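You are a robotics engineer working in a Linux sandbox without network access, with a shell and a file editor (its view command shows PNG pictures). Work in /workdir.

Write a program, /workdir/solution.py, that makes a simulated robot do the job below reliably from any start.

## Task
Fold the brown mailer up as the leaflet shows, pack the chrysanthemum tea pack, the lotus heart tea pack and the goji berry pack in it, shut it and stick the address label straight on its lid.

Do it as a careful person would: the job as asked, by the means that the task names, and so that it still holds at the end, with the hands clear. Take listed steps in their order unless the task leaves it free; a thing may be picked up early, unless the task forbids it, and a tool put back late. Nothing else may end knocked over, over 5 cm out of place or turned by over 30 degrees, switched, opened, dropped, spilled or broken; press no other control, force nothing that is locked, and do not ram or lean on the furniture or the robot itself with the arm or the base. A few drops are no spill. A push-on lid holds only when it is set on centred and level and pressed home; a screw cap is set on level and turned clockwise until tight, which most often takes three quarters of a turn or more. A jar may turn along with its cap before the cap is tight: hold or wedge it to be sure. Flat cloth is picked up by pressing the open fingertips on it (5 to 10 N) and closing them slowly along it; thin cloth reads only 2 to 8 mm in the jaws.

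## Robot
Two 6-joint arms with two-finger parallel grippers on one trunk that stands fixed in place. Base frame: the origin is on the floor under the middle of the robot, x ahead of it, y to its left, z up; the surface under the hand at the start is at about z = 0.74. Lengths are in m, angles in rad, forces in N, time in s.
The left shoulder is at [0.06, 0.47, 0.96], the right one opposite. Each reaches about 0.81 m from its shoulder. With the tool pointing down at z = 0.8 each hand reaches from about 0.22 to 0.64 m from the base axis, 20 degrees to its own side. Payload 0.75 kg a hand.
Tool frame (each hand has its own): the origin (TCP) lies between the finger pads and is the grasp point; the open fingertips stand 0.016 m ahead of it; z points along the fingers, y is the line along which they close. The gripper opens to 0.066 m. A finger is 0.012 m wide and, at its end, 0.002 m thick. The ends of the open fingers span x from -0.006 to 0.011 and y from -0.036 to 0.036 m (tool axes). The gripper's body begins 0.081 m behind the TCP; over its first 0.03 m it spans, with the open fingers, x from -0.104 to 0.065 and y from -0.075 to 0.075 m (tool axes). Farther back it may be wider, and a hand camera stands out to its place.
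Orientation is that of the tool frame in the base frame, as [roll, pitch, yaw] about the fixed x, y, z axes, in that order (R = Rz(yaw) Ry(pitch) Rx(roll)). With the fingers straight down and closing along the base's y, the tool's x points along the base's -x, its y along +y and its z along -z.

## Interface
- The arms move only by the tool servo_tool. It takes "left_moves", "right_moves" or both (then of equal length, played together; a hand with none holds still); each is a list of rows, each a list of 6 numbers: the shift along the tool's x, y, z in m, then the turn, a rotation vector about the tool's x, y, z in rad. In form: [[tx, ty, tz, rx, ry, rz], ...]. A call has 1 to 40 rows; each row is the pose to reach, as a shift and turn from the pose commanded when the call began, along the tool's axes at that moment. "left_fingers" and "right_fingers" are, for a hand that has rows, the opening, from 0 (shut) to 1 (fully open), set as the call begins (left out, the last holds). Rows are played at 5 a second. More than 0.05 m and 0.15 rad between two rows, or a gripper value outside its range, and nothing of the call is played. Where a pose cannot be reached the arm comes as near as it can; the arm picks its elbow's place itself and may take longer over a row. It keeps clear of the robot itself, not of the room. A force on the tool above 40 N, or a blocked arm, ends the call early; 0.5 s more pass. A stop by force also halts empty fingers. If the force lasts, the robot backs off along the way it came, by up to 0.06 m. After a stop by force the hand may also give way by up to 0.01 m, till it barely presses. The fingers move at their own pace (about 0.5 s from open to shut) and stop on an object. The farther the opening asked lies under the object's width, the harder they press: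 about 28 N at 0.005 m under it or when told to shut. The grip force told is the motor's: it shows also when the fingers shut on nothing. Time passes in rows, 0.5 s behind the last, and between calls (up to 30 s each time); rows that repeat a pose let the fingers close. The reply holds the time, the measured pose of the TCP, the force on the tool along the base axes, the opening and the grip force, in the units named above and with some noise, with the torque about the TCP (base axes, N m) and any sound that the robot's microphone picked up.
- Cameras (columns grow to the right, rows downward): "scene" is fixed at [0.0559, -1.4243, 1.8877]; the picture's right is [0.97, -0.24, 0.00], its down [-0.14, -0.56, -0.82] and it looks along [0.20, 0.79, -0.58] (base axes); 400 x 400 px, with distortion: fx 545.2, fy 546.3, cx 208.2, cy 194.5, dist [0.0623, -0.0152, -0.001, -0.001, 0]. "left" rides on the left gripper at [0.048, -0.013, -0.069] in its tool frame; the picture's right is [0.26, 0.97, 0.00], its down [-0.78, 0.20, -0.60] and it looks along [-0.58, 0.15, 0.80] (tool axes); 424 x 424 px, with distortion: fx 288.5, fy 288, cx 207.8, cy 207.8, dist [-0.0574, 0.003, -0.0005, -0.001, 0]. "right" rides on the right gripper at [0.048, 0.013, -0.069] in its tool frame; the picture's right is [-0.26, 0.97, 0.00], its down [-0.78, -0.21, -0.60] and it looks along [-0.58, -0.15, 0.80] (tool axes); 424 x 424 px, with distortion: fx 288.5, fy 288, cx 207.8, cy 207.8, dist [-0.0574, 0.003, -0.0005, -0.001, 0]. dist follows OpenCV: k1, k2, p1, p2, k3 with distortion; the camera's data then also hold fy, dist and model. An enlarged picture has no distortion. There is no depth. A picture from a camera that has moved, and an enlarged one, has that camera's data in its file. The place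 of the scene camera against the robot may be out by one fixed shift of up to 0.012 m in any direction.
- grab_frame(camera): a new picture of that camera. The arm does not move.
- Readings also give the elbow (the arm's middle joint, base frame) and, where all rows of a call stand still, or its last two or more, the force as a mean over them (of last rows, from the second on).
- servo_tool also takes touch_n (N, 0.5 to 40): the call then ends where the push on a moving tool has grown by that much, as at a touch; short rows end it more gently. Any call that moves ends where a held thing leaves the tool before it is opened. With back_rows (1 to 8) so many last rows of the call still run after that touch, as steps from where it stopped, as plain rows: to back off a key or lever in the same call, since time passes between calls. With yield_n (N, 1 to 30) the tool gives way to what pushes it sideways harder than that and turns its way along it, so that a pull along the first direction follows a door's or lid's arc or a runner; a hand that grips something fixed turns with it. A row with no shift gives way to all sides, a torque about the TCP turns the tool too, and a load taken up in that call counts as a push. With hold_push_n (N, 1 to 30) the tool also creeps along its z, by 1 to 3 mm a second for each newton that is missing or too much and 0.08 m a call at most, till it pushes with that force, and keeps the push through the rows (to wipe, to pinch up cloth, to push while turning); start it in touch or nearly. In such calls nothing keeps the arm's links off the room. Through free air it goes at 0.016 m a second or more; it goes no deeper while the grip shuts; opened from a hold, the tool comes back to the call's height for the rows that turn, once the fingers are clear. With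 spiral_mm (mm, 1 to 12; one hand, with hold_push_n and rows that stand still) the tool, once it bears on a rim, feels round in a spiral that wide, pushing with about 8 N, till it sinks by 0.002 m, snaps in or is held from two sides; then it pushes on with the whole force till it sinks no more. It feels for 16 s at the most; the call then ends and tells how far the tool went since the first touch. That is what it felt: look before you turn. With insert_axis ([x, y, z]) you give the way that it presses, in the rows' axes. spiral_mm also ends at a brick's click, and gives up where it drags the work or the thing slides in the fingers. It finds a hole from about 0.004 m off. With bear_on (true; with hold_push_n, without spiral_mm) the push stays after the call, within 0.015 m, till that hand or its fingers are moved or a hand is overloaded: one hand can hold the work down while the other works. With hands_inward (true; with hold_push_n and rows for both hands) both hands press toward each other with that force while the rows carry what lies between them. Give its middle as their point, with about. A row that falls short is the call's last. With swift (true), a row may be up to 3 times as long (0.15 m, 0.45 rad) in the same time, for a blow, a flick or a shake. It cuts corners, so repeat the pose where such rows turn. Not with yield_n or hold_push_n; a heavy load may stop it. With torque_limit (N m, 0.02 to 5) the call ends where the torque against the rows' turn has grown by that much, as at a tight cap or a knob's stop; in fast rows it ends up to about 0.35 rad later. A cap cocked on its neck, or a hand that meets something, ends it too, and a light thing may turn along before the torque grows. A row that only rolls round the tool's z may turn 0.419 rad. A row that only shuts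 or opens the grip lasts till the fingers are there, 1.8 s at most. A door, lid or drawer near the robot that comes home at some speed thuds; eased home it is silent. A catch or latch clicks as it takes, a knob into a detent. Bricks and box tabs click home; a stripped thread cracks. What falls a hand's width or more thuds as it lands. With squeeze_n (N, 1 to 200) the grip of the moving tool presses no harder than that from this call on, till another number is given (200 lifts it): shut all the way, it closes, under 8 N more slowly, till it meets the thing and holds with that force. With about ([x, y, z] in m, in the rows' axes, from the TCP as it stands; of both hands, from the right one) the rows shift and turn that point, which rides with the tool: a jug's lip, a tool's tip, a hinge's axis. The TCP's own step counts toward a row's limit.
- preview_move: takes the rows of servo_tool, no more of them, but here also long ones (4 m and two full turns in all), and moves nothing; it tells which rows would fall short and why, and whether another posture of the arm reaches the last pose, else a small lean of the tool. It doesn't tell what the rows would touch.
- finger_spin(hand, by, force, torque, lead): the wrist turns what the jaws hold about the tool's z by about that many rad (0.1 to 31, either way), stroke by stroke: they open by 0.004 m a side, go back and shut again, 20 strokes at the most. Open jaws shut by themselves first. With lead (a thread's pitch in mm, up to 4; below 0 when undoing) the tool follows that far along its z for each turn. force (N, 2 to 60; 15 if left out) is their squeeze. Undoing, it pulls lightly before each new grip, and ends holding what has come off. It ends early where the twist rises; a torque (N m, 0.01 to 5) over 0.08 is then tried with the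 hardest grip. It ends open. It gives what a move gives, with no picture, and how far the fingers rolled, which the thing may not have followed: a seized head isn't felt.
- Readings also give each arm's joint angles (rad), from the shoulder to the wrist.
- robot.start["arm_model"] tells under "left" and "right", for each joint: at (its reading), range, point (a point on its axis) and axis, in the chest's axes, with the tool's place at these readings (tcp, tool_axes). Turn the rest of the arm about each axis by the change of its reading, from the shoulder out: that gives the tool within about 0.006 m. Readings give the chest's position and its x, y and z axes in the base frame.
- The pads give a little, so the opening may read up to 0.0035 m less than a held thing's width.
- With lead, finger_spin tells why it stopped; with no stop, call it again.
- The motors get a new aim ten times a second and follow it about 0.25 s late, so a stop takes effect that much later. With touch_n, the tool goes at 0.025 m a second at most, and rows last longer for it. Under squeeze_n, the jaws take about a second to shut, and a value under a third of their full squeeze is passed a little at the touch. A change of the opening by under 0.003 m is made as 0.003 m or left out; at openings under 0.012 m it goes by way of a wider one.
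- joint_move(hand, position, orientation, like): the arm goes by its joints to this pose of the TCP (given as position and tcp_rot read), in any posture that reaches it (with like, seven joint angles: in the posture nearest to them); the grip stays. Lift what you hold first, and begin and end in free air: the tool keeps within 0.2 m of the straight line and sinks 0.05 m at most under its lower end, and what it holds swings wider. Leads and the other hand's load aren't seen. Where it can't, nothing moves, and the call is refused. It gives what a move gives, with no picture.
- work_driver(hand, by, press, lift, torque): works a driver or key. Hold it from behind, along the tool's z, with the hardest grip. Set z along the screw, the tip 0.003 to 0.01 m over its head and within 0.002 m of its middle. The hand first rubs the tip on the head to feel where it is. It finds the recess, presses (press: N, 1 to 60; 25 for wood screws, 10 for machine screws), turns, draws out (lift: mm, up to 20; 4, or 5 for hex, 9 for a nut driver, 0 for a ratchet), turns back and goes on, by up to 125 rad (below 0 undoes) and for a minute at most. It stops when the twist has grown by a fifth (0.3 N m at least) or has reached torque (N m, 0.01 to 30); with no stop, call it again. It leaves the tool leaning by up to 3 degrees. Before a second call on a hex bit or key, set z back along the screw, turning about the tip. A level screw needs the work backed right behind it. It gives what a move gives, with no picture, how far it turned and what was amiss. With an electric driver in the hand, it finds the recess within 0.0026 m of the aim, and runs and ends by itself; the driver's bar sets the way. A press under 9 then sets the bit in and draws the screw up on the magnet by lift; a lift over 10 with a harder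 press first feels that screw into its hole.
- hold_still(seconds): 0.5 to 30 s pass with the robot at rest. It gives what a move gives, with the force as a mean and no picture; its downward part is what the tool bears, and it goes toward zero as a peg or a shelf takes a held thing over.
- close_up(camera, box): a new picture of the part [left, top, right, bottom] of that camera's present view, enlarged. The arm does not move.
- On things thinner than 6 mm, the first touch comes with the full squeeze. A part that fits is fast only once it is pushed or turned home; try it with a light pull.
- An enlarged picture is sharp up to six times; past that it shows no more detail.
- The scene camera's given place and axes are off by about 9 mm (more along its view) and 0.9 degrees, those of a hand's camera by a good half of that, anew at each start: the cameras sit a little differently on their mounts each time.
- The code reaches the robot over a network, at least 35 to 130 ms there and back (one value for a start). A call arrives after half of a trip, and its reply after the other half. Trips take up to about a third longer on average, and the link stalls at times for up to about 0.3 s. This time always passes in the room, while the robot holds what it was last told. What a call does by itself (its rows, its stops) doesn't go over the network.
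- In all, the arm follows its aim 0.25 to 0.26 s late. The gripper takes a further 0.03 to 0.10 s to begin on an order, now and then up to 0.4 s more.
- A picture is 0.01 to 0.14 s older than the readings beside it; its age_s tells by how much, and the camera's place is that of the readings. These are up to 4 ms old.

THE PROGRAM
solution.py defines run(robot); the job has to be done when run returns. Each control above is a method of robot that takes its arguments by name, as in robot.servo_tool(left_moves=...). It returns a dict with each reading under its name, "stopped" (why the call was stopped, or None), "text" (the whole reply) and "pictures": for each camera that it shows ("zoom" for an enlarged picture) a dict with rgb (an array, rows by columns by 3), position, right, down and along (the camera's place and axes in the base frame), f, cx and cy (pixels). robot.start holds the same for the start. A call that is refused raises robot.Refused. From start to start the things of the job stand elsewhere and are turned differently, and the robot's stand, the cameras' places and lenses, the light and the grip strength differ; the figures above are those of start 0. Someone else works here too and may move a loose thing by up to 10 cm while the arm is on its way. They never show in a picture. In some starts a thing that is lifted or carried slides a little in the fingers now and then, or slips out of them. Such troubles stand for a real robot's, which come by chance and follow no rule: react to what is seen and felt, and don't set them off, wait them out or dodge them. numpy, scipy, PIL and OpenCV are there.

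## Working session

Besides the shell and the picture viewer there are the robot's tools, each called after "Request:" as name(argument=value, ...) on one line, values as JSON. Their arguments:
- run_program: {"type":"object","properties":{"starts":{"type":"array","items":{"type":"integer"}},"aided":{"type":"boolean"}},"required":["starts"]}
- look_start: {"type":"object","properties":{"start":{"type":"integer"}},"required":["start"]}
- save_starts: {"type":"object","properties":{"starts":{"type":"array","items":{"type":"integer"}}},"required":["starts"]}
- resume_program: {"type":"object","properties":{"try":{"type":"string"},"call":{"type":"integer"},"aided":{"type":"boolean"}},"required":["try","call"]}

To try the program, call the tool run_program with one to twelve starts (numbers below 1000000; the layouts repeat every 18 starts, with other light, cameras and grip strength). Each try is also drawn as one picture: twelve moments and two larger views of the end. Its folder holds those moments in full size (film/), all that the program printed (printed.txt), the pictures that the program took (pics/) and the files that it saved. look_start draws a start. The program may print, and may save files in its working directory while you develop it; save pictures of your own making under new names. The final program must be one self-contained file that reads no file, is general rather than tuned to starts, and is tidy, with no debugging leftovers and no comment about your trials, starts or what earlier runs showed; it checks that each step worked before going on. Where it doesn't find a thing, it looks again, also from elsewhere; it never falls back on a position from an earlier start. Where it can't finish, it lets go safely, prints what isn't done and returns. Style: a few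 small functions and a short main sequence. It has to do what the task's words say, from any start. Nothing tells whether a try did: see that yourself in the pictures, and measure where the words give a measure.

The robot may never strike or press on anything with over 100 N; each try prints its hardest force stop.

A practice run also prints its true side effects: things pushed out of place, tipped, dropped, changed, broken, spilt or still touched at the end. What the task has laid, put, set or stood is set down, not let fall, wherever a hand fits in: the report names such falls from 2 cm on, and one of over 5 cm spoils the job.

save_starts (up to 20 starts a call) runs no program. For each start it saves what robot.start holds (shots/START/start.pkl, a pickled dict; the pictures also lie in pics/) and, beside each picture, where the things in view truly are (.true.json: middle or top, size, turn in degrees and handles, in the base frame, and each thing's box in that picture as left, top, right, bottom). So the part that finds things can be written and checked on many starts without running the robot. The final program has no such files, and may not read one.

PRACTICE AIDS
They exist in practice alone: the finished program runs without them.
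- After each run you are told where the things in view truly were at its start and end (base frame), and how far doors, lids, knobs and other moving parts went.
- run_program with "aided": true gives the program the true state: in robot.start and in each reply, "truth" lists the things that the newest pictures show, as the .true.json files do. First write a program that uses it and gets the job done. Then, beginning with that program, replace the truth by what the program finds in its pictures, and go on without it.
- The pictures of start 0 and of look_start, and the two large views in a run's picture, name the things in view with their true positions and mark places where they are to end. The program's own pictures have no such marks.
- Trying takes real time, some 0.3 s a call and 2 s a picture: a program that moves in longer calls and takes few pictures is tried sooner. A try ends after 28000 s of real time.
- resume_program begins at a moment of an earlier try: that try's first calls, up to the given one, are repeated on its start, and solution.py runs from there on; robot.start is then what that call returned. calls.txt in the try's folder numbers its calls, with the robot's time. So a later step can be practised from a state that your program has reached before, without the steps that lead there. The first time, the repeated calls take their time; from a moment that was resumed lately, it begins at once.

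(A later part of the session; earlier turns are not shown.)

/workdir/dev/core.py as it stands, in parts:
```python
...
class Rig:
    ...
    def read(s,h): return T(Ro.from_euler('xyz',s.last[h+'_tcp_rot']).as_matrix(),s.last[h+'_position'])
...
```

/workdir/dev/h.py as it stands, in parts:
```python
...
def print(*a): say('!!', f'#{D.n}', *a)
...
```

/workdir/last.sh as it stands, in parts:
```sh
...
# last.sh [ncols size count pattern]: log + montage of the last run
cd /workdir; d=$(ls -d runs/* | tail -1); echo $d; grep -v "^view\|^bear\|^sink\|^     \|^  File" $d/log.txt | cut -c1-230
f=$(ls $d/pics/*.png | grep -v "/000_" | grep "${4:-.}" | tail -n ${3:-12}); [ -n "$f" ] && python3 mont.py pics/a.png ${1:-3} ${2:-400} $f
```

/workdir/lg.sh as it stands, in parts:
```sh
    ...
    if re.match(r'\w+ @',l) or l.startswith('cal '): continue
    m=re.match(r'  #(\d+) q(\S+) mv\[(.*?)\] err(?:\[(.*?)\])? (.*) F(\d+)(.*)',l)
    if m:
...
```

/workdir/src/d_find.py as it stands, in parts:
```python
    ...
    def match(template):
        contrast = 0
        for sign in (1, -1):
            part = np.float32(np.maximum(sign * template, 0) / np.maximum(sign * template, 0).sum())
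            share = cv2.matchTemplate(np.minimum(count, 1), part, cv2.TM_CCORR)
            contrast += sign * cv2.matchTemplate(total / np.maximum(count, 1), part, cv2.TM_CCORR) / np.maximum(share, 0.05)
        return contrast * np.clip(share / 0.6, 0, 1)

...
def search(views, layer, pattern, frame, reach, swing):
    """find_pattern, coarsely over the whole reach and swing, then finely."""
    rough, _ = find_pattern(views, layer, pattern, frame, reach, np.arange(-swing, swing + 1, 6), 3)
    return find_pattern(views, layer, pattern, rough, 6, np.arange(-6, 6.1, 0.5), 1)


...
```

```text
truly, parts that move: brown mailer left inner wall turns from 90 (shut) to 0 (open) degrees: -0 at the start, -0 to 109 on the way, 88.1 at the end; brown mailer right outer wall turns from 90 (shut) to 0 (open) degrees: 0 at the start, 0 to 90.4 on the way, 89.6 at the end; brown mailer right wall top turns from 90 (shut) to 0 (open) degrees: -0 at the start, -0.6 to 99.4 on the way, 92.2 at the end; brown mailer right front ear turns from 90 (shut) to 0 (open) degrees: -0 at the start, -19.3 to 154.5 on the way, 89.5 at the end; brown mailer left wall top turns from 90 (shut) to 0 (open) degrees: -0 at the start, -0.3 to 99.1 on the way, 91.3 at the end; brown mailer right inner wall turns from 90 (shut) to 0 (open) degrees: -0 at the start, -0.5 to 109.2 on the way, 87.1 at the end; brown mailer right back ear turns from 90 (shut) to 0 (open) degrees: 0 at the start, -37.1 to 163.8 on the way, 89.5 at the end; brown mailer front wall turns from 90 (shut) to 0 (open) degrees: 0 at the start, 0 to 143.5 on the way, 89.4 at the end

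start 206: the program ran to its end; ended at 1104 s after 673 calls; force stops 0; side effects: none; picture: runs/077_start206/film.png
truly, at the start (base frame, m): brown mailer middle [0.319, 0.044, 0.741], turned -71.0 degrees; chrysanthemum tea pack middle [0.597, 0.312, 0.756], turned 80.0 degrees; brown mailer inside top [0.323, 0.045, 0.743], turned -71.0 degrees; lotus heart tea pack middle [0.511, 0.332, 0.756], turned 73.0 degrees; goji berry pack middle [0.426, 0.352, 0.756], turned 79.0 degrees; address label middle [0.387, -0.363, 0.815], turned -96.0 degrees; brown mailer right outer wall middle [0.363, -0.08, 0.741], turned to 0.0 degrees (shut 90.0, open 0.0); tea board middle [0.511, 0.332, 0.744], turned 77.0 degrees; brown mailer right wall top middle [0.375, -0.114, 0.741], turned to -0.0 degrees (shut 90.0, open 0.0); brown mailer right back ear middle [0.445, -0.041, 0.741], turned to 0.0 degrees (shut 90.0, open 0.0); brown mailer right front ear middle [0.275, -0.101, 0.741], turned to -0.0 degrees (shut 90.0, open 0.0); brown mailer left lid wing middle [0.454, 0.209, 0.741], turned to 0.0 degrees (shut 90.0, open 0.0); brown mailer right inner wall middle [0.387, -0.147, 0.741], turned to -0.0 degrees (shut 90.0, open 0.0); brown mailer back wall middle [0.406, 0.074, 0.741], turned to -0.0 degrees (shut 90.0, open 0.0); brown mailer front wall middle [0.233, 0.013, 0.741], turned to 0.0 degrees (shut 90.0, open 0.0); brown mailer left back ear middle [0.364, 0.188, 0.741], turned to 0.0 degrees (shut 90.0, open 0.0)
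truly, at the end (base frame, m): address label middle [0.322, -0.031, 0.806], turned -90.0 degrees; brown mailer right wall top middle [0.323, -0.107, 0.806], turned to 92.2 degrees (shut 90.0, open 0.0); brown mailer left wall top middle [0.321, 0.084, 0.806], turned to 91.9 degrees (shut 90.0, open 0.0); brown mailer right outer wall middle [0.323, -0.11, 0.774], turned to 89.6 degrees (shut 90.0, open 0.0); brown mailer right lid wing middle [0.324, -0.098, 0.78], turned to 90.6 degrees (shut 90.0, open 0.0); brown mailer right inner wall middle [0.323, -0.103, 0.774], turned to 87.1 degrees (shut 90.0, open 0.0); brown mailer left lid wing middle [0.322, 0.075, 0.78], turned to 91.2 degrees (shut 90.0, open 0.0); brown mailer left outer wall middle [0.321, 0.087, 0.774], turned to 89.6 degrees (shut 90.0, open 0.0); brown mailer left inner wall middle [0.321, 0.08, 0.774], turned to 87.5 degrees (shut 90.0, open 0.0); brown mailer lid middle [0.323, -0.012, 0.804], turned to 91.5 degrees (shut 90.0, open 0.0); brown mailer front wall middle [0.263, -0.012, 0.774], turned to 89.4 degrees (shut 90.0, open 0.0); brown mailer back wall middle [0.381, -0.011, 0.774], turned to 90.8 degrees (shut 90.0, open 0.0); label feeder middle [0.428, -0.365, 0.777], turned -96.0 degrees; tea board middle [0.511, 0.332, 0.744], turned 77.0 degrees
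truly, parts that move: brown mailer right outer wall turns from 90 (shut) to 0 (open) degrees: 0 at the start, 0 to 90.4 on the way, 89.6 at the end; brown mailer right wall top turns from 90 (shut) to 0 (open) degrees: -0 at the start, -0.3 to 99.3 on the way, 92.2 at the end; brown mailer right back ear turns from 90 (shut) to 0 (open) degrees: 0 at the start, -58.9 to 162.8 on the way, 89.5 at the end; brown mailer right front ear turns from 90 (shut) to 0 (open) degrees: -0 at the start, -27.7 to 153.1 on the way, 89.5 at the end; brown mailer left lid wing turns from 90 (shut) to 0 (open) degrees: 0 at the start, -0.1 to 157.1 on the way, 91.2 at the end; brown mailer right inner wall turns from 90 (shut) to 0 (open) degrees: -0 at the start, -0.2 to 109.6 on the way, 87.1 at the end; brown mailer back wall turns from 90 (shut) to 0 (open) degrees: -0 at the start, -0 to 157.8 on the way, 90.8 at the end; brown mailer front wall turns from 90 (shut) to 0 (open) degrees: 0 at the start, 0 to 146.5 on the way, 89.4 at the end

start 208: the program ran to its end; ended at 1141 s after 662 calls; force stops 0; side effects: none; picture: runs/077_start208/film.png
truly, at the start (base frame, m): brown mailer middle [0.288, 0.102, 0.741], turned -101.0 degrees; chrysanthemum tea pack middle [0.496, 0.477, 0.756], turned 108.0 degrees; brown mailer inside top [0.292, 0.101, 0.743], turned -101.0 degrees; lotus heart tea pack middle [0.411, 0.454, 0.756], turned 101.0 degrees; goji berry pack middle [0.326, 0.432, 0.756], turned 107.0 degrees; address label middle [0.331, -0.31, 0.815], turned -97.0 degrees; brown mailer right outer wall middle [0.264, -0.027, 0.741], turned to 0.0 degrees (shut 90.0, open 0.0); brown mailer right back ear middle [0.355, -0.034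, 0.741], turned to 0.0 degrees (shut 90.0, open 0.0); brown mailer back wall middle [0.378, 0.085, 0.741], turned to -0.0 degrees (shut 90.0, open 0.0); brown mailer right wall top middle [0.258, -0.062, 0.741], turned to -0.0 degrees (shut 90.0, open 0.0); brown mailer right front ear middle [0.177, -0.001, 0.741], turned to -0.0 degrees (shut 90.0, open 0.0); brown mailer front wall middle [0.198, 0.119, 0.741], turned to -0.0 degrees (shut 90.0, open 0.0); brown mailer right inner wall middle [0.251, -0.097, 0.741], turned to -0.0 degrees (shut 90.0, open 0.0); tea board middle [0.411, 0.454, 0.744], turned 105.0 degrees; brown mailer right lid wing middle [0.447, -0.041, 0.741], turned to 0.0 degrees (shut 90.0, open 0.0); brown mailer lid middle [0.467, 0.069, 0.741], turned to -0.0 degrees (shut 90.0, open 0.0)
truly, at the end (base frame, m): address label middle [0.31, -0.02, 0.806], turned -87.0 degrees; brown mailer left wall top middle [0.302, 0.096, 0.806], turned to 91.0 degrees (shut 90.0, open 0.0); brown mailer right wall top middle [0.315, -0.094, 0.806], turned to 92.1 degrees (shut 90.0, open 0.0); brown mailer left outer wall middle [0.302, 0.099, 0.774], turned to 89.6 degrees (shut 90.0, open 0.0); brown mailer left lid wing middle [0.304, 0.087, 0.78], turned to 90.4 degrees (shut 90.0, open 0.0); brown mailer left inner wall middle [0.302, 0.092, 0.774], turned to 88.4 degrees (shut 90.0, open 0.0); brown mailer right outer wall middle [0.315, -0.098, 0.774], turned to 89.6 degrees (shut 90.0, open 0.0); brown mailer right lid wing middle [0.315, -0.086, 0.78], turned to 90.8 degrees (shut 90.0, open 0.0); brown mailer right inner wall middle [0.315, -0.09, 0.774], turned to 87.3 degrees (shut 90.0, open 0.0); brown mailer lid middle [0.309, 0.001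, 0.804], turned to 91.5 degrees (shut 90.0, open 0.0); brown mailer front wall middle [0.249, -0.003, 0.774], turned to 89.4 degrees (shut 90.0, open 0.0); label feeder middle [0.371, -0.314, 0.777], turned -98.0 degrees; brown mailer back wall middle [0.367, 0.005, 0.774], turned to 90.8 degrees (shut 90.0, open 0.0); tea board middle [0.411, 0.454, 0.744], turned 105.0 degrees
truly, parts that move: brown mailer right outer wall turns from 90 (shut) to 0 (open) degrees: 0 at the start, 0 to 90.4 on the way, 89.6 at the end; brown mailer right back ear turns from 90 (shut) to 0 (open) degrees: 0 at the start, -55.9 to 163.9 on the way, 89.5 at the end; brown mailer back wall turns from 90 (shut) to 0 (open) degrees: -0 at the start, -0 to 156.7 on the way, 90.8 at the end; brown mailer right wall top turns from 90 (shut) to 0 (open) degrees: -0 at the start, -0.1 to 99.2 on the way, 92.1 at the end; brown mailer right front ear turns from 90 (shut) to 0 (open) degrees: -0 at the start, -27.9 to 156.5 on the way, 89.5 at the end; brown mailer front wall turns from 90 (shut) to 0 (open) degrees: -0 at the start, -0 to 147.1 on the way, 89.4 at the end; brown mailer right inner wall turns from 90 (shut) to 0 (open) degrees: -0 at the start, -0 to 109.3 on the way, 87.3 at the end; brown mailer right lid wing turns from 90 (shut) to 0 (open) degrees: 0 at the start, -2.8 to 159.6 on the way, 90.8 at the end

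start 210: the program ran to its end; ended at 1135 s after 656 calls; force stops 0; side effects: none; picture: runs/077_start210/film.png
truly, at the start (base frame, m): brown mailer middle [0.289, 0.011, 0.741], turned -76.0 degrees; chrysanthemum tea pack middle [0.418, 0.436, 0.756], turned -174.0 degrees; brown mailer inside top [0.292, 0.012, 0.743], turned -76.0 degrees; lotus heart tea pack middle [0.423, 0.348, 0.756], turned 179.0 degrees; goji berry pack middle [0.428, 0.26, 0.756], turned -175.0 degrees; address label middle [0.339, -0.48, 0.815], turned -81.0 degrees; brown mailer right outer wall middle [0.321, -0.116, 0.741], turned to 0.0 degrees (shut 90.0, open 0.0); brown mailer right back ear middle [0.406, -0.084, 0.741], turned to 0.0 degrees (shut 90.0, open 0.0); brown mailer right wall top middle [0.33, -0.151, 0.741], turned to -0.0 degrees (shut 90.0, open 0.0); brown mailer right inner wall middle [0.338, -0.185, 0.741], turned to -0.0 degrees (shut 90.0, open 0.0); brown mailer back wall middle [0.377, 0.033, 0.741], turned to -0.0 degrees (shut 90.0, open 0.0); brown mailer right front ear middle [0.231, -0.129, 0.741], turned to -0.0 degrees (shut 90.0, open 0.0); brown mailer right lid wing middle [0.492, -0.052, 0.741], turned to 0.0 degrees (shut 90.0, open 0.0); brown mailer front wall middle [0.2, -0.012, 0.741], turned to -0.0 degrees (shut 90.0, open 0.0); tea board middle [0.423, 0.348, 0.744], turned -177.0 degrees; brown mailer lid middle [0.464, 0.056, 0.741], turned to -0.0 degrees (shut 90.0, open 0.0)
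truly, at the end (base frame, m): address label middle [0.316, -0.025, 0.806], turned -90.0 degrees; brown mailer right wall top middle [0.317, -0.098, 0.806], turned to 92.9 degrees (shut 90.0, open 0.0); brown mailer left wall top middle [0.318, 0.092, 0.806], turned to 91.2 degrees (shut 90.0, open 0.0); brown mailer right outer wall middle [0.317, -0.102, 0.774], turned to 89.6 degrees (shut 90.0, open 0.0); brown mailer left outer wall middle [0.318, 0.095, 0.774], turned to 89.6 degrees (shut 90.0, open 0.0); brown mailer right lid wing middle [0.318, -0.089, 0.78], turned to 91.9 degrees (shut 90.0, open 0.0); brown mailer left lid wing middle [0.319, 0.083, 0.78], turned to 92.2 degrees (shut 90.0, open 0.0); brown mailer left inner wall middle [0.318, 0.088, 0.774], turned to 88.1 degrees (shut 90.0, open 0.0); brown mailer right inner wall middle [0.317, -0.094, 0.774], turned to 86.5 degrees (shut 90.0, open 0.0); brown mailer lid middle [0.318, -0.003, 0.804], turned to 91.5 degrees (shut 90.0, open 0.0); brown mailer front wall middle [0.258, -0.003, 0.774], turned to 89.4 degrees (shut 90.0, open 0.0); brown mailer back wall middle [0.376, -0.003, 0.774], turned to 90.8 degrees (shut 90.0, open 0.0); tea board middle [0.423, 0.348, 0.744], turned -177.0 degrees; label feeder middle [0.379, -0.468, 0.777], turned -81.0 degrees
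truly, parts that move: brown mailer right outer wall turns from 90 (shut) to 0 (open) degrees: 0 at the start, 0 to 90.4 on the way, 89.6 at the end; brown mailer right back ear turns from 90 (shut) to 0 (open) degrees: 0 at the start, -48.5 to 161.9 on the way, 89.5 at the end; brown mailer right wall top turns from 90 (shut) to 0 (open) degrees: -0 at the start, -0.1 to 99.1 on the way, 92.9 at the end; brown mailer right inner wall turns from 90 (shut) to 0 (open) degrees: -0 at the start, -0 to 110.3 on the way, 86.5 at the end; brown mailer back wall turns from 90 (shut) to 0 (open) degrees: -0 at the start, -0 to 154 on the way, 90.8 at the end; brown mailer right front ear turns from 90 (shut) to 0 (open) degrees: -0 at the start, -26.6 to 154.1 on the way, 89.5 at the end; brown mailer right lid wing turns from 90 (shut) to 0 (open) degrees: 0 at the start, -0.8 to 157.9 on the way, 91.9 at the end; brown mailer front wall turns from 90 (shut) to 0 (open) degrees: -0 at the start, -0 to 146.2 on the way, 89.4 at the end

start 211: the program ran to its end; ended at 1196 s after 719 calls; force stops 0; side effects: none; picture: runs/077_start211/film.png
truly, at the start (base frame, m): brown mailer middle [0.325, -0.066, 0.741], turned -99.0 degrees; chrysanthemum tea pack middle [0.461, 0.272, 0.756], turned -2.0 degrees; brown mailer inside top [0.329, -0.067, 0.743], turned -99.0 degrees; lotus heart tea pack middle [0.469, 0.359, 0.756], turned -9.0 degrees; goji berry pack middle [0.477, 0.447, 0.756], turned -3.0 degrees; address label middle [0.31, -0.412, 0.815], turned -70.0 degrees; brown mailer back wall middle [0.415, -0.082, 0.741], turned to -0.0 degrees (shut 90.0, open 0.0); brown mailer front wall middle [0.235, -0.051, 0.741], turned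 to 0.0 degrees (shut 90.0, open 0.0); brown mailer left outer wall middle [0.347, 0.063, 0.741], turned to 0.0 degrees (shut 90.0, open 0.0); brown mailer left back ear middle [0.434, 0.038, 0.741], turned to 0.0 degrees (shut 90.0, open 0.0); brown mailer right outer wall middle [0.303, -0.196, 0.741], turned to 0.0 degrees (shut 90.0, open 0.0); brown mailer right back ear middle [0.394, -0.201, 0.741], turned to 0.0 degrees (shut 90.0, open 0.0); brown mailer lid middle [0.504, -0.096, 0.741], turned to -0.0 degrees (shut 90.0, open 0.0); brown mailer left wall top middle [0.353, 0.098, 0.742], turned to -0.0 degrees (shut 90.0, open 0.0); brown mailer left front ear middle [0.256, 0.068, 0.741], turned to -0.0 degrees (shut 90.0, open 0.0); brown mailer right front ear middle [0.216, -0.171, 0.741], turned to -0.0 degrees (shut 90.0, open 0.0)
truly, at the end (base frame, m): address label middle [0.319, -0.017, 0.806], turned -87.0 degrees; brown mailer left wall top middle [0.311, 0.101, 0.806], turned to 91.1 degrees (shut 90.0, open 0.0); brown mailer right wall top middle [0.321, -0.089, 0.806], turned to 91.9 degrees (shut 90.0, open 0.0); brown mailer left lid wing middle [0.313, 0.092, 0.78], turned to 90.9 degrees (shut 90.0, open 0.0); brown mailer left outer wall middle [0.311, 0.104, 0.774], turned to 89.6 degrees (shut 90.0, open 0.0); brown mailer left inner wall middle [0.311, 0.097, 0.774], turned to 88.3 degrees (shut 90.0, open 0.0); brown mailer right outer wall middle [0.321, -0.093, 0.774], turned to 89.6 degrees (shut 90.0, open 0.0); brown mailer right lid wing middle [0.321, -0.081, 0.78], turned to 91.3 degrees (shut 90.0, open 0.0); brown mailer right inner wall middle [0.32, -0.086, 0.774], turned to 87.4 degrees (shut 90.0, open 0.0); brown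 mailer lid middle [0.317, 0.006, 0.804], turned to 91.5 degrees (shut 90.0, open 0.0); brown mailer front wall middle [0.257, 0.003, 0.774], turned to 89.4 degrees (shut 90.0, open 0.0); brown mailer back wall middle [0.374, 0.009, 0.774], turned to 90.8 degrees (shut 90.0, open 0.0); label feeder middle [0.346, -0.39, 0.777], turned -69.0 degrees; tea board middle [0.469, 0.36, 0.744], turned -5.0 degrees
truly, parts that move: brown mailer back wall turns from 90 (shut) to 0 (open) degrees: -0 at the start, -0 to 151.4 on the way, 90.8 at the end; brown mailer front wall turns from 90 (shut) to 0 (open) degrees: 0 at the start, 0 to 145.9 on the way, 89.4 at the end; brown mailer left outer wall turns from 90 (shut) to 0 (open) degrees: 0 at the start, -0.1 to 90.4 on the way, 89.6 at the end; brown mailer left back ear turns from 90 (shut) to 0 (open) degrees: 0 at the start, -38.5 to 151.9 on the way, 89.5 at the end; brown mailer right outer wall turns from 90 (shut) to 0 (open) degrees: 0 at the start, 0 to 90.4 on the way, 89.6 at the end; brown mailer right back ear turns from 90 (shut) to 0 (open) degrees: 0 at the start, -38.5 to 162.6 on the way, 89.5 at the end; brown mailer lid turns from 90 (shut) to 0 (open) degrees: -0 at the start, -3 to 91.5 on the way, 91.5 at the end; brown mailer left wall top turns from 90 (shut) to 0 (open) degrees: -0 at the start, -0.4 to 99.2 on the way, 91.1 at the end

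start 212: the program ran to its end; ended at 1093 s after 684 calls; force stops 0; side effects: none; picture: runs/077_start212/film.png
truly, at the start (base frame, m): brown mailer middle [0.298, -0.014, 0.741], turned -102.0 degrees; chrysanthemum tea pack middle [0.44, 0.478, 0.756], turned -162.0 degrees; brown mailer inside top [0.302, -0.015, 0.743], turned -102.0 degrees; lotus heart tea pack middle [0.463, 0.393, 0.756], turned -169.0 degrees; goji berry pack middle [0.486, 0.308, 0.756], turned -163.0 degrees; address label middle [0.322, -0.411, 0.815], turned -72.0 degrees; brown mailer back wall middle [0.388, -0.033, 0.741], turned to -0.0 degrees (shut 90.0, open 0.0); brown mailer right back ear middle [0.36, -0.151, 0.741], turned to 0.0 degrees (shut 90.0, open 0.0); brown mailer right outer wall middle [0.27, -0.142, 0.741], turned to 0.0 degrees (shut 90.0, open 0.0); brown mailer right wall top middle [0.262, -0.177, 0.741], turned to -0.0 degrees (shut 90.0, open 0.0); brown mailer lid middle [0.475, -0.052, 0.741], turned to -0.0 degrees (shut 90.0, open 0.0); brown mailer right lid wing middle [0.452, -0.161, 0.741], turned to 0.0 degrees (shut 90.0, open 0.0); brown mailer right inner wall middle [0.255, -0.211, 0.741], turned to -0.0 degrees (shut 90.0, open 0.0); brown mailer front wall middle [0.209, 0.006, 0.741], turned to 0.0 degrees (shut 90.0, open 0.0); brown mailer right front ear middle [0.184, -0.113, 0.741], turned to -0.0 degrees (shut 90.0, open 0.0); brown mailer left back ear middle [0.412, 0.086, 0.741], turned to 0.0 degrees (shut 90.0, open 0.0)
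truly, at the end (base frame, m): address label middle [0.316, -0.022, 0.806], turned -84.0 degrees; brown mailer left wall top middle [0.306, 0.094, 0.806], turned to 90.6 degrees (shut 90.0, open 0.0); brown mailer right wall top middle [0.326, -0.096, 0.806], turned to 91.8 degrees (shut 90.0, open 0.0); brown mailer left outer wall middle [0.306, 0.097, 0.774], turned to 89.6 degrees (shut 90.0, open 0.0); brown mailer left lid wing middle [0.308, 0.085, 0.78], turned to 92.2 degrees (shut 90.0, open 0.0); brown mailer left inner wall middle [0.306, 0.09, 0.774], turned to 88.8 degrees (shut 90.0, open 0.0); brown mailer right lid wing middle [0.326, -0.086, 0.78], turned to 92.8 degrees (shut 90.0, open 0.0); brown mailer right outer wall middle [0.326, -0.099, 0.774], turned to 89.6 degrees (shut 90.0, open 0.0); brown mailer right inner wall middle [0.325, -0.092, 0.774], turned to 87.5 degrees (shut 90.0, open 0.0); brown mailer lid middle [0.316, -0.001, 0.804], turned to 91.3 degrees (shut 90.0, open 0.0); brown mailer front wall middle [0.257, -0.007, 0.774], turned to 89.3 degrees (shut 90.0, open 0.0); brown mailer back wall middle [0.374, 0.005, 0.774], turned to 91.0 degrees (shut 90.0, open 0.0); label feeder middle [0.359, -0.394, 0.777], turned -74.0 degrees; tea board middle [0.463, 0.393, 0.744], turned -165.0 degrees
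truly, parts that move: brown mailer back wall turns from 90 (shut) to 0 (open) degrees: -0 at the start, -0 to 152.5 on the way, 91 at the end; brown mailer right back ear turns from 90 (shut) to 0 (open) degrees: 0 at the start, -42.5 to 163.7 on the way, 89.5 at the end; brown mailer right outer wall turns from 90 (shut) to 0 (open) degrees: 0 at the start, 0 to 90.4 on the way, 89.6 at the end; brown mailer right wall top turns from 90 (shut) to 0 (open) degrees: -0 at the start, -0.3 to 99.3 on the way, 91.8 at the end; brown mailer lid turns from 90 (shut) to 0 (open) degrees: -0 at the start, -3.3 to 91.3 on the way, 91.3 at the end; brown mailer right lid wing turns from 90 (shut) to 0 (open) degrees: 0 at the start, -2.5 to 159.6 on the way, 92.8 at the end; brown mailer right inner wall turns from 90 (shut) to 0 (open) degrees: -0 at the start, -0.3 to 109.3 on the way, 87.5 at the end; brown mailer front wall turns from 90 (shut) to 0 (open) degrees: 0 at the start, 0 to 144 on the way, 89.3 at the end

start 213: the program ran to its end; ended at 1087 s after 645 calls; force stops 0; side effects: none; picture: runs/077_start213/film.png
truly, at the start (base frame, m): brown mailer middle [0.275, 0.037, 0.741], turned -66.0 degrees; chrysanthemum tea pack middle [0.334, 0.383, 0.756], turned -85.0 degrees; brown mailer inside top [0.278, 0.039, 0.743], turned -66.0 degrees; lotus heart tea pack middle [0.422, 0.386, 0.756], turned -92.0 degrees; goji berry pack middle [0.51, 0.389, 0.756], turned -86.0 degrees; address label middle [0.347, -0.357, 0.815], turned -56.0 degrees; brown mailer right outer wall middle [0.328, -0.083, 0.741], turned to 0.0 degrees (shut 90.0, open 0.0); brown mailer back wall middle [0.358, 0.075, 0.741], turned to -0.0 degrees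 (shut 90.0, open 0.0); brown mailer front wall middle [0.191, 0.0, 0.741], turned to 0.0 degrees (shut 90.0, open 0.0); tea board middle [0.422, 0.386, 0.744], turned -88.0 degrees; brown mailer right back ear middle [0.406, -0.037, 0.741], turned to 0.0 degrees (shut 90.0, open 0.0); brown mailer right front ear middle [0.242, -0.11, 0.741], turned to -0.0 degrees (shut 90.0, open 0.0); brown mailer right wall top middle [0.343, -0.115, 0.741], turned to -0.0 degrees (shut 90.0, open 0.0); brown mailer right inner wall middle [0.357, -0.147, 0.741], turned to -0.0 degrees (shut 90.0, open 0.0); brown mailer left outer wall middle [0.221, 0.157, 0.741], turned to 0.0 degrees (shut 90.0, open 0.0); brown mailer left back ear middle [0.307, 0.185, 0.741], turned to 0.0 degrees (shut 90.0, open 0.0)
truly, at the end (base frame, m): address label middle [0.328, -0.022, 0.806], turned -91.0 degrees; brown mailer right wall top middle [0.327, -0.097, 0.806], turned to 91.8 degrees (shut 90.0, open 0.0); brown mailer left wall top middle [0.329, 0.093, 0.806], turned to 90.5 degrees (shut 90.0, open 0.0); brown mailer right outer wall middle [0.327, -0.101, 0.774], turned to 89.6 degrees (shut 90.0, open 0.0); brown mailer right lid wing middle [0.328, -0.089, 0.78], turned to 90.8 degrees (shut 90.0, open 0.0); brown mailer left lid wing middle [0.33, 0.084, 0.78], turned to 90.9 degrees (shut 90.0, open 0.0); brown mailer left outer wall middle [0.329, 0.096, 0.774], turned to 89.6 degrees (shut 90.0, open 0.0); brown mailer right inner wall middle [0.327, -0.094, 0.774], turned to 87.6 degrees (shut 90.0, open 0.0); brown mailer left inner wall middle [0.329, 0.089, 0.774], turned to 88.9 degrees (shut 90.0, open 0.0); brown mailer lid middle [0.328, -0.002, 0.804], turned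 to 91.5 degrees (shut 90.0, open 0.0); brown mailer front wall middle [0.269, -0.002, 0.774], turned to 89.4 degrees (shut 90.0, open 0.0); label feeder middle [0.38, -0.332, 0.777], turned -56.0 degrees; brown mailer back wall middle [0.386, -0.003, 0.774], turned to 90.8 degrees (shut 90.0, open 0.0); tea board middle [0.422, 0.386, 0.744], turned -88.0 degrees
truly, parts that move: brown mailer right outer wall turns from 90 (shut) to 0 (open) degrees: 0 at the start, 0 to 90.4 on the way, 89.6 at the end; brown mailer back wall turns from 90 (shut) to 0 (open) degrees: -0 at the start, -0 to 154.4 on the way, 90.8 at the end; brown mailer front wall turns from 90 (shut) to 0 (open) degrees: 0 at the start, 0 to 146.6 on the way, 89.4 at the end; brown mailer right back ear turns from 90 (shut) to 0 (open) degrees: 0 at the start, -48.2 to 164.7 on the way, 89.5 at the end; brown mailer right front ear turns from 90 (shut) to 0 (open) degrees: -0 at the start, -27.9 to 154.3 on the way, 89.5 at the end; brown mailer right wall top turns from 90 (shut) to 0 (open) degrees: -0 at the start, -0.3 to 99.2 on the way, 91.8 at the end; brown mailer right inner wall turns from 90 (shut) to 0 (open) degrees: -0 at the start, -0.2 to 109.5 on the way, 87.6 at the end; brown mailer left outer wall turns from 90 (shut) to 0 (open) degrees: 0 at the start, -0.2 to 90.4 on the way, 89.6 at the end

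start 214: the program ran to its end; ended at 1108 s after 643 calls; force stops 0; side effects: none; picture: runs/077_start214/film.png
truly, at the start (base frame, m): brown mailer middle [0.361, -0.053, 0.741], turned -77.0 degrees; chrysanthemum tea pack middle [0.546, 0.426, 0.756], turned 129.0 degrees; brown mailer inside top [0.365, -0.052, 0.743], turned -77.0 degrees; lotus heart tea pack middle [0.476, 0.374, 0.756], turned 122.0 degrees; goji berry pack middle [0.405, 0.322, 0.756], turned 128.0 degrees; address label middle [0.403, -0.399, 0.815], turned -58.0 degrees; brown mailer front wall middle [0.272, -0.073, 0.741], turned to 0.0 degrees (shut 90.0, open 0.0); brown mailer back wall middle [0.45, -0.033, 0.741], turned to -0.0 degrees (shut 90.0, open 0.0); brown mailer right outer wall middle [0.39, -0.181, 0.741], turned to 0.0 degrees (shut 90.0, open 0.0); brown mailer left inner wall middle [0.316, 0.144, 0.742], turned to -0.0 degrees (shut 90.0, open 0.0); brown mailer left outer wall middle [0.332, 0.075, 0.741], turned to 0.0 degrees (shut 90.0, open 0.0); brown mailer right front ear middle [0.3, -0.191, 0.741], turned to -0.0 degrees (shut 90.0, open 0.0); brown mailer left wall top middle [0.324, 0.11, 0.742], turned to -0.0 degrees (shut 90.0, open 0.0); brown mailer left front ear middle [0.246, 0.045, 0.741], turned to -0.0 degrees (shut 90.0, open 0.0); brown mailer right back ear middle [0.476, -0.151, 0.741], turned to 0.0 degrees (shut 90.0, open 0.0); brown mailer left back ear middle [0.422, 0.085, 0.741], turned to 0.0 degrees (shut 90.0, open 0.0)
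truly, at the end (base frame, m): address label middle [0.317, -0.024, 0.806], turned -82.0 degrees; brown mailer left wall top middle [0.302, 0.092, 0.806], turned to 91.3 degrees (shut 90.0, open 0.0); brown mailer right wall top middle [0.328, -0.096, 0.806], turned to 91.7 degrees (shut 90.0, open 0.0); brown mailer left outer wall middle [0.301, 0.095, 0.774], turned to 89.6 degrees (shut 90.0, open 0.0); brown mailer left lid wing middle [0.304, 0.083, 0.78], turned to 91.8 degrees (shut 90.0, open 0.0); brown mailer left inner wall middle [0.302, 0.088, 0.774], turned to 88.0 degrees (shut 90.0, open 0.0); brown mailer right lid wing middle [0.327, -0.088, 0.78], turned to 90.7 degrees (shut 90.0, open 0.0); brown mailer right outer wall middle [0.328, -0.1, 0.774], turned to 89.6 degrees (shut 90.0, open 0.0); brown mailer right inner wall middle [0.327, -0.093, 0.774], turned to 87.7 degrees (shut 90.0, open 0.0); brown mailer front wall middle [0.256, -0.01, 0.774], turned to 89.4 degrees (shut 90.0, open 0.0); brown mailer lid middle [0.315, -0.002, 0.804], turned to 91.5 degrees (shut 90.0, open 0.0); brown mailer back wall middle [0.373, 0.006, 0.774], turned to 90.8 degrees (shut 90.0, open 0.0); label feeder middle [0.437, -0.373, 0.777], turned -57.0 degrees; tea board middle [0.476, 0.374, 0.744], turned 126.0 degrees
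truly, parts that move: brown mailer front wall turns from 90 (shut) to 0 (open) degrees: 0 at the start, 0 to 146.6 on the way, 89.4 at the end; brown mailer back wall turns from 90 (shut) to 0 (open) degrees: -0 at the start, -0 to 155.8 on the way, 90.8 at the end; brown mailer right outer wall turns from 90 (shut) to 0 (open) degrees: 0 at the start, 0 to 90.4 on the way, 89.6 at the end; brown mailer left inner wall turns from 90 (shut) to 0 (open) degrees: -0 at the start, -0 to 109.3 on the way, 88 at the end; brown mailer left outer wall turns from 90 (shut) to 0 (open) degrees: 0 at the start, -0.1 to 90.4 on the way, 89.6 at the end; brown mailer right front ear turns from 90 (shut) to 0 (open) degrees: -0 at the start, -27.9 to 154.3 on the way, 89.5 at the end; brown mailer left wall top turns from 90 (shut) to 0 (open) degrees: -0 at the start, -0.3 to 99.3 on the way, 91.3 at the end; brown mailer left front ear turns from 90 (shut) to 0 (open) degrees: -0 at the start, -27.9 to 156.5 on the way, 89.5 at the end

start 215: the program ran to its end; ended at 1110 s after 665 calls; force stops 0; side effects: none; picture: runs/077_start215/film.png
truly, at the start (base frame, m): brown mailer middle [0.364, 0.033, 0.741], turned -97.0 degrees; chrysanthemum tea pack middle [0.454, 0.529, 0.756], turned -151.0 degrees; brown mailer inside top [0.368, 0.033, 0.743], turned -97.0 degrees; lotus heart tea pack middle [0.492, 0.449, 0.756], turned -158.0 degrees; goji berry pack middle [0.53, 0.37, 0.756], turned -152.0 degrees; address label middle [0.414, -0.374, 0.815], turned -94.0 degrees; brown mailer front wall middle [0.273, 0.044, 0.741], turned to 0.0 degrees (shut 90.0, open 0.0); brown mailer right front ear middle [0.26, -0.076, 0.741], turned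 to -0.0 degrees (shut 90.0, open 0.0); tea board middle [0.492, 0.449, 0.744], turned -154.0 degrees; brown mailer right outer wall middle [0.349, -0.097, 0.741], turned to 0.0 degrees (shut 90.0, open 0.0); brown mailer right wall top middle [0.344, -0.132, 0.741], turned to -0.0 degrees (shut 90.0, open 0.0); brown mailer right inner wall middle [0.34, -0.167, 0.741], turned to -0.0 degrees (shut 90.0, open 0.0); brown mailer back wall middle [0.455, 0.022, 0.741], turned to -0.0 degrees (shut 90.0, open 0.0); brown mailer right back ear middle [0.439, -0.098, 0.741], turned to 0.0 degrees (shut 90.0, open 0.0); brown mailer left front ear middle [0.289, 0.164, 0.741], turned to -0.0 degrees (shut 90.0, open 0.0); brown mailer left inner wall middle [0.388, 0.234, 0.742], turned to -0.0 degrees (shut 90.0, open 0.0)
truly, at the end (base frame, m): address label middle [0.327, -0.014, 0.806], turned -86.0 degrees; brown mailer left wall top middle [0.321, 0.102, 0.806], turned to 91.6 degrees (shut 90.0, open 0.0); brown mailer right wall top middle [0.333, -0.088, 0.806], turned to 92.2 degrees (shut 90.0, open 0.0); brown mailer left lid wing middle [0.323, 0.093, 0.78], turned to 90.9 degrees (shut 90.0, open 0.0); brown mailer left outer wall middle [0.321, 0.105, 0.774], turned to 89.6 degrees (shut 90.0, open 0.0); brown mailer left inner wall middle [0.322, 0.098, 0.774], turned to 87.7 degrees (shut 90.0, open 0.0); brown mailer right lid wing middle [0.333, -0.08, 0.78], turned to 90.7 degrees (shut 90.0, open 0.0); brown mailer right outer wall middle [0.333, -0.092, 0.774], turned to 89.6 degrees (shut 90.0, open 0.0); brown mailer right inner wall middle [0.333, -0.085, 0.774], turned to 87.2 degrees (shut 90.0, open 0.0); brown mailer lid middle [0.327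, 0.007, 0.804], turned to 91.3 degrees (shut 90.0, open 0.0); brown mailer front wall middle [0.268, 0.003, 0.774], turned to 89.4 degrees (shut 90.0, open 0.0); brown mailer back wall middle [0.385, 0.01, 0.774], turned to 91.0 degrees (shut 90.0, open 0.0); label feeder middle [0.457, -0.37, 0.777], turned -92.0 degrees; tea board middle [0.492, 0.449, 0.744], turned -154.0 degrees
truly, parts that move: brown mailer front wall turns from 90 (shut) to 0 (open) degrees: 0 at the start, 0 to 145.9 on the way, 89.4 at the end; brown mailer right front ear turns from 90 (shut) to 0 (open) degrees: -0 at the start, -26.1 to 154.1 on the way, 89.5 at the end; brown mailer right outer wall turns from 90 (shut) to 0 (open) degrees: 0 at the start, 0 to 90.4 on the way, 89.6 at the end; brown mailer right wall top turns from 90 (shut) to 0 (open) degrees: -0 at the start, -0.1 to 99.2 on the way, 92.2 at the end; brown mailer right inner wall turns from 90 (shut) to 0 (open) degrees: -0 at the start, -0 to 108.9 on the way, 87.2 at the end; brown mailer back wall turns from 90 (shut) to 0 (open) degrees: -0 at the start, -0 to 156.7 on the way, 91 at the end; brown mailer right back ear turns from 90 (shut) to 0 (open) degrees: 0 at the start, -55.6 to 163.1 on the way, 89.6 at the end; brown mailer left front ear turns from 90 (shut) to 0 (open) degrees: -0 at the start, -26.1 to 154.5 on the way, 89.5 at the end

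start 216: the program ran to its end; ended at 1164 s after 695 calls; force stops 0; side effects: none; picture: runs/077_start216/film.png
truly, at the start (base frame, m): brown mailer middle [0.306, -0.049, 0.741], turned -76.0 degrees; chrysanthemum tea pack middle [0.338, 0.32, 0.756], turned -82.0 degrees; brown mailer inside top [0.309, -0.048, 0.743], turned -76.0 degrees; lotus heart tea pack middle [0.426, 0.327, 0.756], turned -89.0 degrees; goji berry pack middle [0.514, 0.334, 0.756], turned -83.0 degrees; address label middle [0.323, -0.41, 0.815], turned -99.0 degrees; tea board middle [0.426, 0.327, 0.744], turned -85.0 degrees; brown mailer front wall middle [0.217, -0.072, 0.741], turned to 0.0 degrees (shut 90.0, open 0.0); brown mailer right outer wall middle [0.338, -0.176, 0.741], turned to 0.0 degrees (shut 90.0, open 0.0); brown mailer left lid wing middle [0.454, 0.104, 0.741], turned to 0.0 degrees (shut 90.0, open 0.0); brown mailer right front ear middle [0.248, -0.189, 0.741], turned to -0.0 degrees (shut 90.0, open 0.0); brown mailer back wall middle [0.394, -0.026, 0.741], turned to -0.0 degrees (shut 90.0, open 0.0); brown mailer left back ear middle [0.363, 0.091, 0.741], turned to 0.0 degrees (shut 90.0, open 0.0); brown mailer right wall top middle [0.347, -0.21, 0.741], turned to -0.0 degrees (shut 90.0, open 0.0); brown mailer right back ear middle [0.423, -0.144, 0.741], turned to 0.0 degrees (shut 90.0, open 0.0); brown mailer left outer wall middle [0.273, 0.078, 0.741], turned to 0.0 degrees (shut 90.0, open 0.0)
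truly, at the end (base frame, m): address label middle [0.318, -0.02, 0.806], turned -86.0 degrees; brown mailer left wall top middle [0.311, 0.097, 0.806], turned to 90.7 degrees (shut 90.0, open 0.0); brown mailer right wall top middle [0.324, -0.093, 0.806], turned to 91.9 degrees (shut 90.0, open 0.0); brown mailer left outer wall middle [0.31, 0.1, 0.774], turned to 89.6 degrees (shut 90.0, open 0.0); brown mailer left lid wing middle [0.312, 0.088, 0.78], turned to 91.6 degrees (shut 90.0, open 0.0); brown mailer right outer wall middle [0.324, -0.097, 0.774], turned to 89.6 degrees (shut 90.0, open 0.0); brown mailer right lid wing middle [0.324, -0.084, 0.78], turned to 91.6 degrees (shut 90.0, open 0.0); brown mailer left inner wall middle [0.311, 0.093, 0.774], turned to 88.7 degrees (shut 90.0, open 0.0); brown mailer right inner wall middle [0.323, -0.09, 0.774], turned to 87.5 degrees (shut 90.0, open 0.0); brown mailer lid middle [0.318, 0.002, 0.804], turned to 91.5 degrees (shut 90.0, open 0.0); brown mailer front wall middle [0.258, -0.003, 0.774], turned to 89.4 degrees (shut 90.0, open 0.0); brown mailer back wall middle [0.375, 0.006, 0.774], turned to 90.8 degrees (shut 90.0, open 0.0); label feeder middle [0.363, -0.416, 0.777], turned -99.0 degrees; tea board middle [0.426, 0.327, 0.744], turned -85.0 degrees
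truly, parts that move: brown mailer front wall turns from 90 (shut) to 0 (open) degrees: 0 at the start, 0 to 147.1 on the way, 89.4 at the end; brown mailer right outer wall turns from 90 (shut) to 0 (open) degrees: 0 at the start, 0 to 90.4 on the way, 89.6 at the end; brown mailer left lid wing turns from 90 (shut) to 0 (open) degrees: 0 at the start, -0.1 to 157.7 on the way, 91.6 at the end; brown mailer right front ear turns from 90 (shut) to 0 (open) degrees: -0 at the start, -27.9 to 154 on the way, 89.5 at the end; brown mailer back wall turns from 90 (shut) to 0 (open) degrees: -0 at the start, -0 to 154 on the way, 90.8 at the end; brown mailer left back ear turns from 90 (shut) to 0 (open) degrees: 0 at the start, -47.1 to 161.2 on the way, 89.5 at the end; brown mailer right wall top turns from 90 (shut) to 0 (open) degrees: -0 at the start, -0.1 to 99.3 on the way, 91.9 at the end; brown mailer right back ear turns from 90 (shut) to 0 (open) degrees: 0 at the start, -47.1 to 163.7 on the way, 89.5 at the end
```

```bash
cd /workdir; cat > odd.sh <<'E'
#!/bin/bash
# odd.sh RUN : only stages with retries, troubles or big errors
python3 - "$1" <<'P'
import sys,re,glob
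for d in sorted(glob.glob(f'/workdir/runs/{sys.argv[1]}_start*')):
    L=open(d+'/log.txt').read().splitlines(); st=[]; 
    for l in L:
        if re.match(r'\.*[\w ]+ @\d+ t',l): st.append([l,[]])
        elif st: st[-1][1].append(l)
    o=[]
    for i,(h,b) in enumerate(st):
        n=int(re.search(r'@(\d+)',h)[1]); m=int(re.search(r'@(\d+)',st[i+1][0])[1]) if i+1<len(st) else n
        st[i].append(m-n)
    yield_=None
    globals().setdefault('ALL',[]).append((d,st))
import statistics as S,collections as C
med=C.defaultdict(list)
for d,st in ALL:
    for h,b,k in st: med[h.split(' @')[0]].append(k)
for d,st in ALL:
    print('==',d.split('start')[-1], *[l.split('true')[-1] for h,b,k in st for l in b if 'inbox' in l and 'goji' in l][-1:], *[l.split('label')[-1] for l in st[-1][1] if ' label c' in l][-1:])
    for h,b,k in st:
        t=' '.join(b); big=[1 for e in re.findall(r'err\[(.*?)\]',t) if max(abs(int(x)) for x in e.split())>4]+[1 for e in re.findall(r'mv\[(.*?)\]',t) if max(abs(int(x)) for x in e.split())>20]+[1 for f in re.findall(r' F(\d+)',t) if int(f)>35]
        if k>S.median(med[h.split(' @')[0]])+7 or '!!' in t or big or 'slip' in t or 'reach' in t or 'Traceback' in t:
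            print('  ',h.split(' t')[0] if 0 else re.sub(r' t\d+$','',h),f'(+{k-S.median(med[h.split(" @")[0]]):.0f})',re.sub(r' +',' ',t).replace('-0','0')[:520])
P
E
chmod +x odd.sh; ./odd.sh 077
```

```text
== 114  chry[4 -52 -176]z11 lotu[3 53 178]z11 goji[1 1 0]z11  c0.40 seen [-11 1 -0] true [-7 3 -2]z66
   .fold the back wall @144 (+30)  #147 q0.30 mv[1 0 0] err[2 0 1] F6 #163 q0.31 mv[2 0 0] err[2 0 0] F15 #171 q0.32 mv[1 1 0] err[2 1 1] F28 #191 q0.35 mv[-8 0 -2] err[1 1 0] back=86 lid=-1 F33 #194 q0.34 mv[0 0 0] err[1 1 0] F6 #201 q0.33 mv[2 1 0] err[2 2 0] F28 #221 q0.37 mv[-3 0 0] err[1 1 0] back=94 lid=-2 F30
   .roll the right side in @421 (+26)  #433 q0.33 mv[-1 1 0] err[2 1 0] back=90/88 F9 #469 q0.26 mv[-1 0 0] err[2 1 0] RFE=82/90 RO=87 F18
   .fold the right wing @512 (+15)  #521 q0.27 mv[1 1 1] err[2 1 1] F26 #534 q0.27 mv[-1 4 0] err[0 6 0] RW=86 F25 #547 q0.27 mv[0 0 0] err[1 5 0] RW=88 F24
   .pack the chrysanthemum pack @553 (+-1)  #571 q0.28 mv[-1 3 0] err[2 5 0] F7 sight q0.36 -4.3 inbox {'chry': -27} true chry[3 -27 -180]z11
   .pack the lotus heart pack @578 (+-1)  #601 q0.26 mv[0 5 0] err[2 5 0] F7 sight q0.35 -4.7 inbox {'chry': -50, 'lotu': 52} true chry[4 -50 -177]z11 lotu[4 53 178]z11
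   .pack the goji berry pack @608 (+2)  #628 q0.25 mv[1 4 0] err[1 5 0] F10 sight q0.35 -4.8 inbox {'chry': -50, 'lotu': 53, 'goji': 1} true chry[4 -52 -176]z11 lotu[3 53 178]z11 goji[1 1 0]z11
== 204  chry[5 -54 180]z11 lotu[-1 55 177]z11 goji[3 1 -1]z11  c0.40 seen [-7 3 -3] true [-6 4 -1]z66
== 205  chry[1 -54 -177]z11 lotu[-1 54 177]z11 goji[3 0 -1]z11  c0.53 seen [-0 -0 0] true [-1 0 -2]z66
   .lift the lid @44 (+19)  #47 q0.30 mv[0 -1 0] err[0 -1 0] F6 #61 q0.36 mv[1 4 3] err[0 0 0] F15 #69 q0.36 mv[1 -3 0] err[0 -2 0] F22 prise held #85 q0.35 mv[0 1 0] err[1 -1 0] back=0/0 F23 prise held #100 q0.34 mv[0 0 0] err[1 0 0] back=10/9 F23 prise held #116 q0.31 mv[0 0 0] err[1 -1 0] back=45/44 F24
== 206  chry[2 -54 -176]z11 lotu[2 55 -4]z11 goji[2 1 -1]z11  c0.46 seen [-2 0 -0] true [-1 1 -0]z66
   .pack the chrysanthemum pack @461 (+9)  #489 q0.31 mv[-1 3 0] err[0 2 -1] F11 sight q0.35 -1.3 inbox {'chry': -31} true chry[0 -30 179]z11
== 208  chry[3 -50 -174]z11 lotu[-2 57 -3]z11 goji[-0 2 -0]z11  c0.50 seen [-4 2 0] true [-1 1 -1]z66
   .lift the lid @44 (+16)  #47 q0.25 mv[0 0 0] err[0 0 0] F6 #63 q0.27 mv[-2 9 -1] err[-1 0 0] F17 #70 q0.24 mv[-1 -2 0] err[-2 -1 0] F20 prise held #84 q0.23 mv[-1 1 0] err[-1 0 0] back=0/0 F21 prise held #99 q0.23 mv[-1 0 0] err[-2 -1 0] back=8/9 F22 prise held #113 q0.22 mv[0 0 0] err[-1 0 0] back=44/43 F23
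== 210  chry[2 -55 1]z11 lotu[1 57 -5]z11 goji[3 3 -2]z11  c0.33 seen [-4 0 2] true [-3 -0 0]z66
== 211  chry[2 -53 -176]z11 lotu[0 55 176]z11 goji[0 1 180]z11  c0.33 seen [0 2 0] true [-0 -0 -1]z66
   .shut the lid @564 (+74)  #584 q0.30 mv[-9 0 4] err[0 0 0] lid=85 tuck=87 F22 sight q0.21 0.7 #598 q0.27 mv[-1 1 -1] err[0 1 0] F27 #617 q0.29 mv[-1 1 0] err[1 -1 1] lid=85 tuck=86 F20 sight q0.20 0.3 #639 q0.29 mv[-1 0 -1] err[1 -1 1] F23 #658 q0.32 mv[-2 2 0] err[1 0 1] lid=90 tuck=85 F23
== 212  chry[2 -52 -0]z11 lotu[1 54 -4]z11 goji[2 1 180]z11  c0.41 seen [-5 2 -0] true [-4 2 -0]z66
== 213  chry[4 -48 -177]z11 lotu[0 57 177]z11 goji[2 3 -1]z11  c0.51 seen [0 2 -0] true [-1 2 -1]z66
== 214  chry[7 -52 -174]z11 lotu[2 55 176]z11 goji[2 1 0]z11  c0.44 seen [-2 -1 1] true [-2 -1 0]z66
== 215  chry[-1 -51 4]z11 lotu[9 51 175]z11 goji[3 -0 180]z11  c0.46 seen [-3 2 0] true [-3 2 1]z66
== 216  chry[5 -56 -176]z11 lotu[1 55 177]z11 goji[1 -2 -0]z11  c0.48 seen [-2 -1 -0] true [-3 0 0]z66
   .shut the lid @578 (+35)  #597 q0.27 mv[-8 2 4] err[2 -2 0] lid=85 tuck=87 F19 sight q0.19 -1.2 #614 q0.23 mv[2 1 -1] err[3 -3 0] F27 #633 q0.29 mv[-1 2 0] err[3 -1 0] lid=90 tuck=85 F25
```

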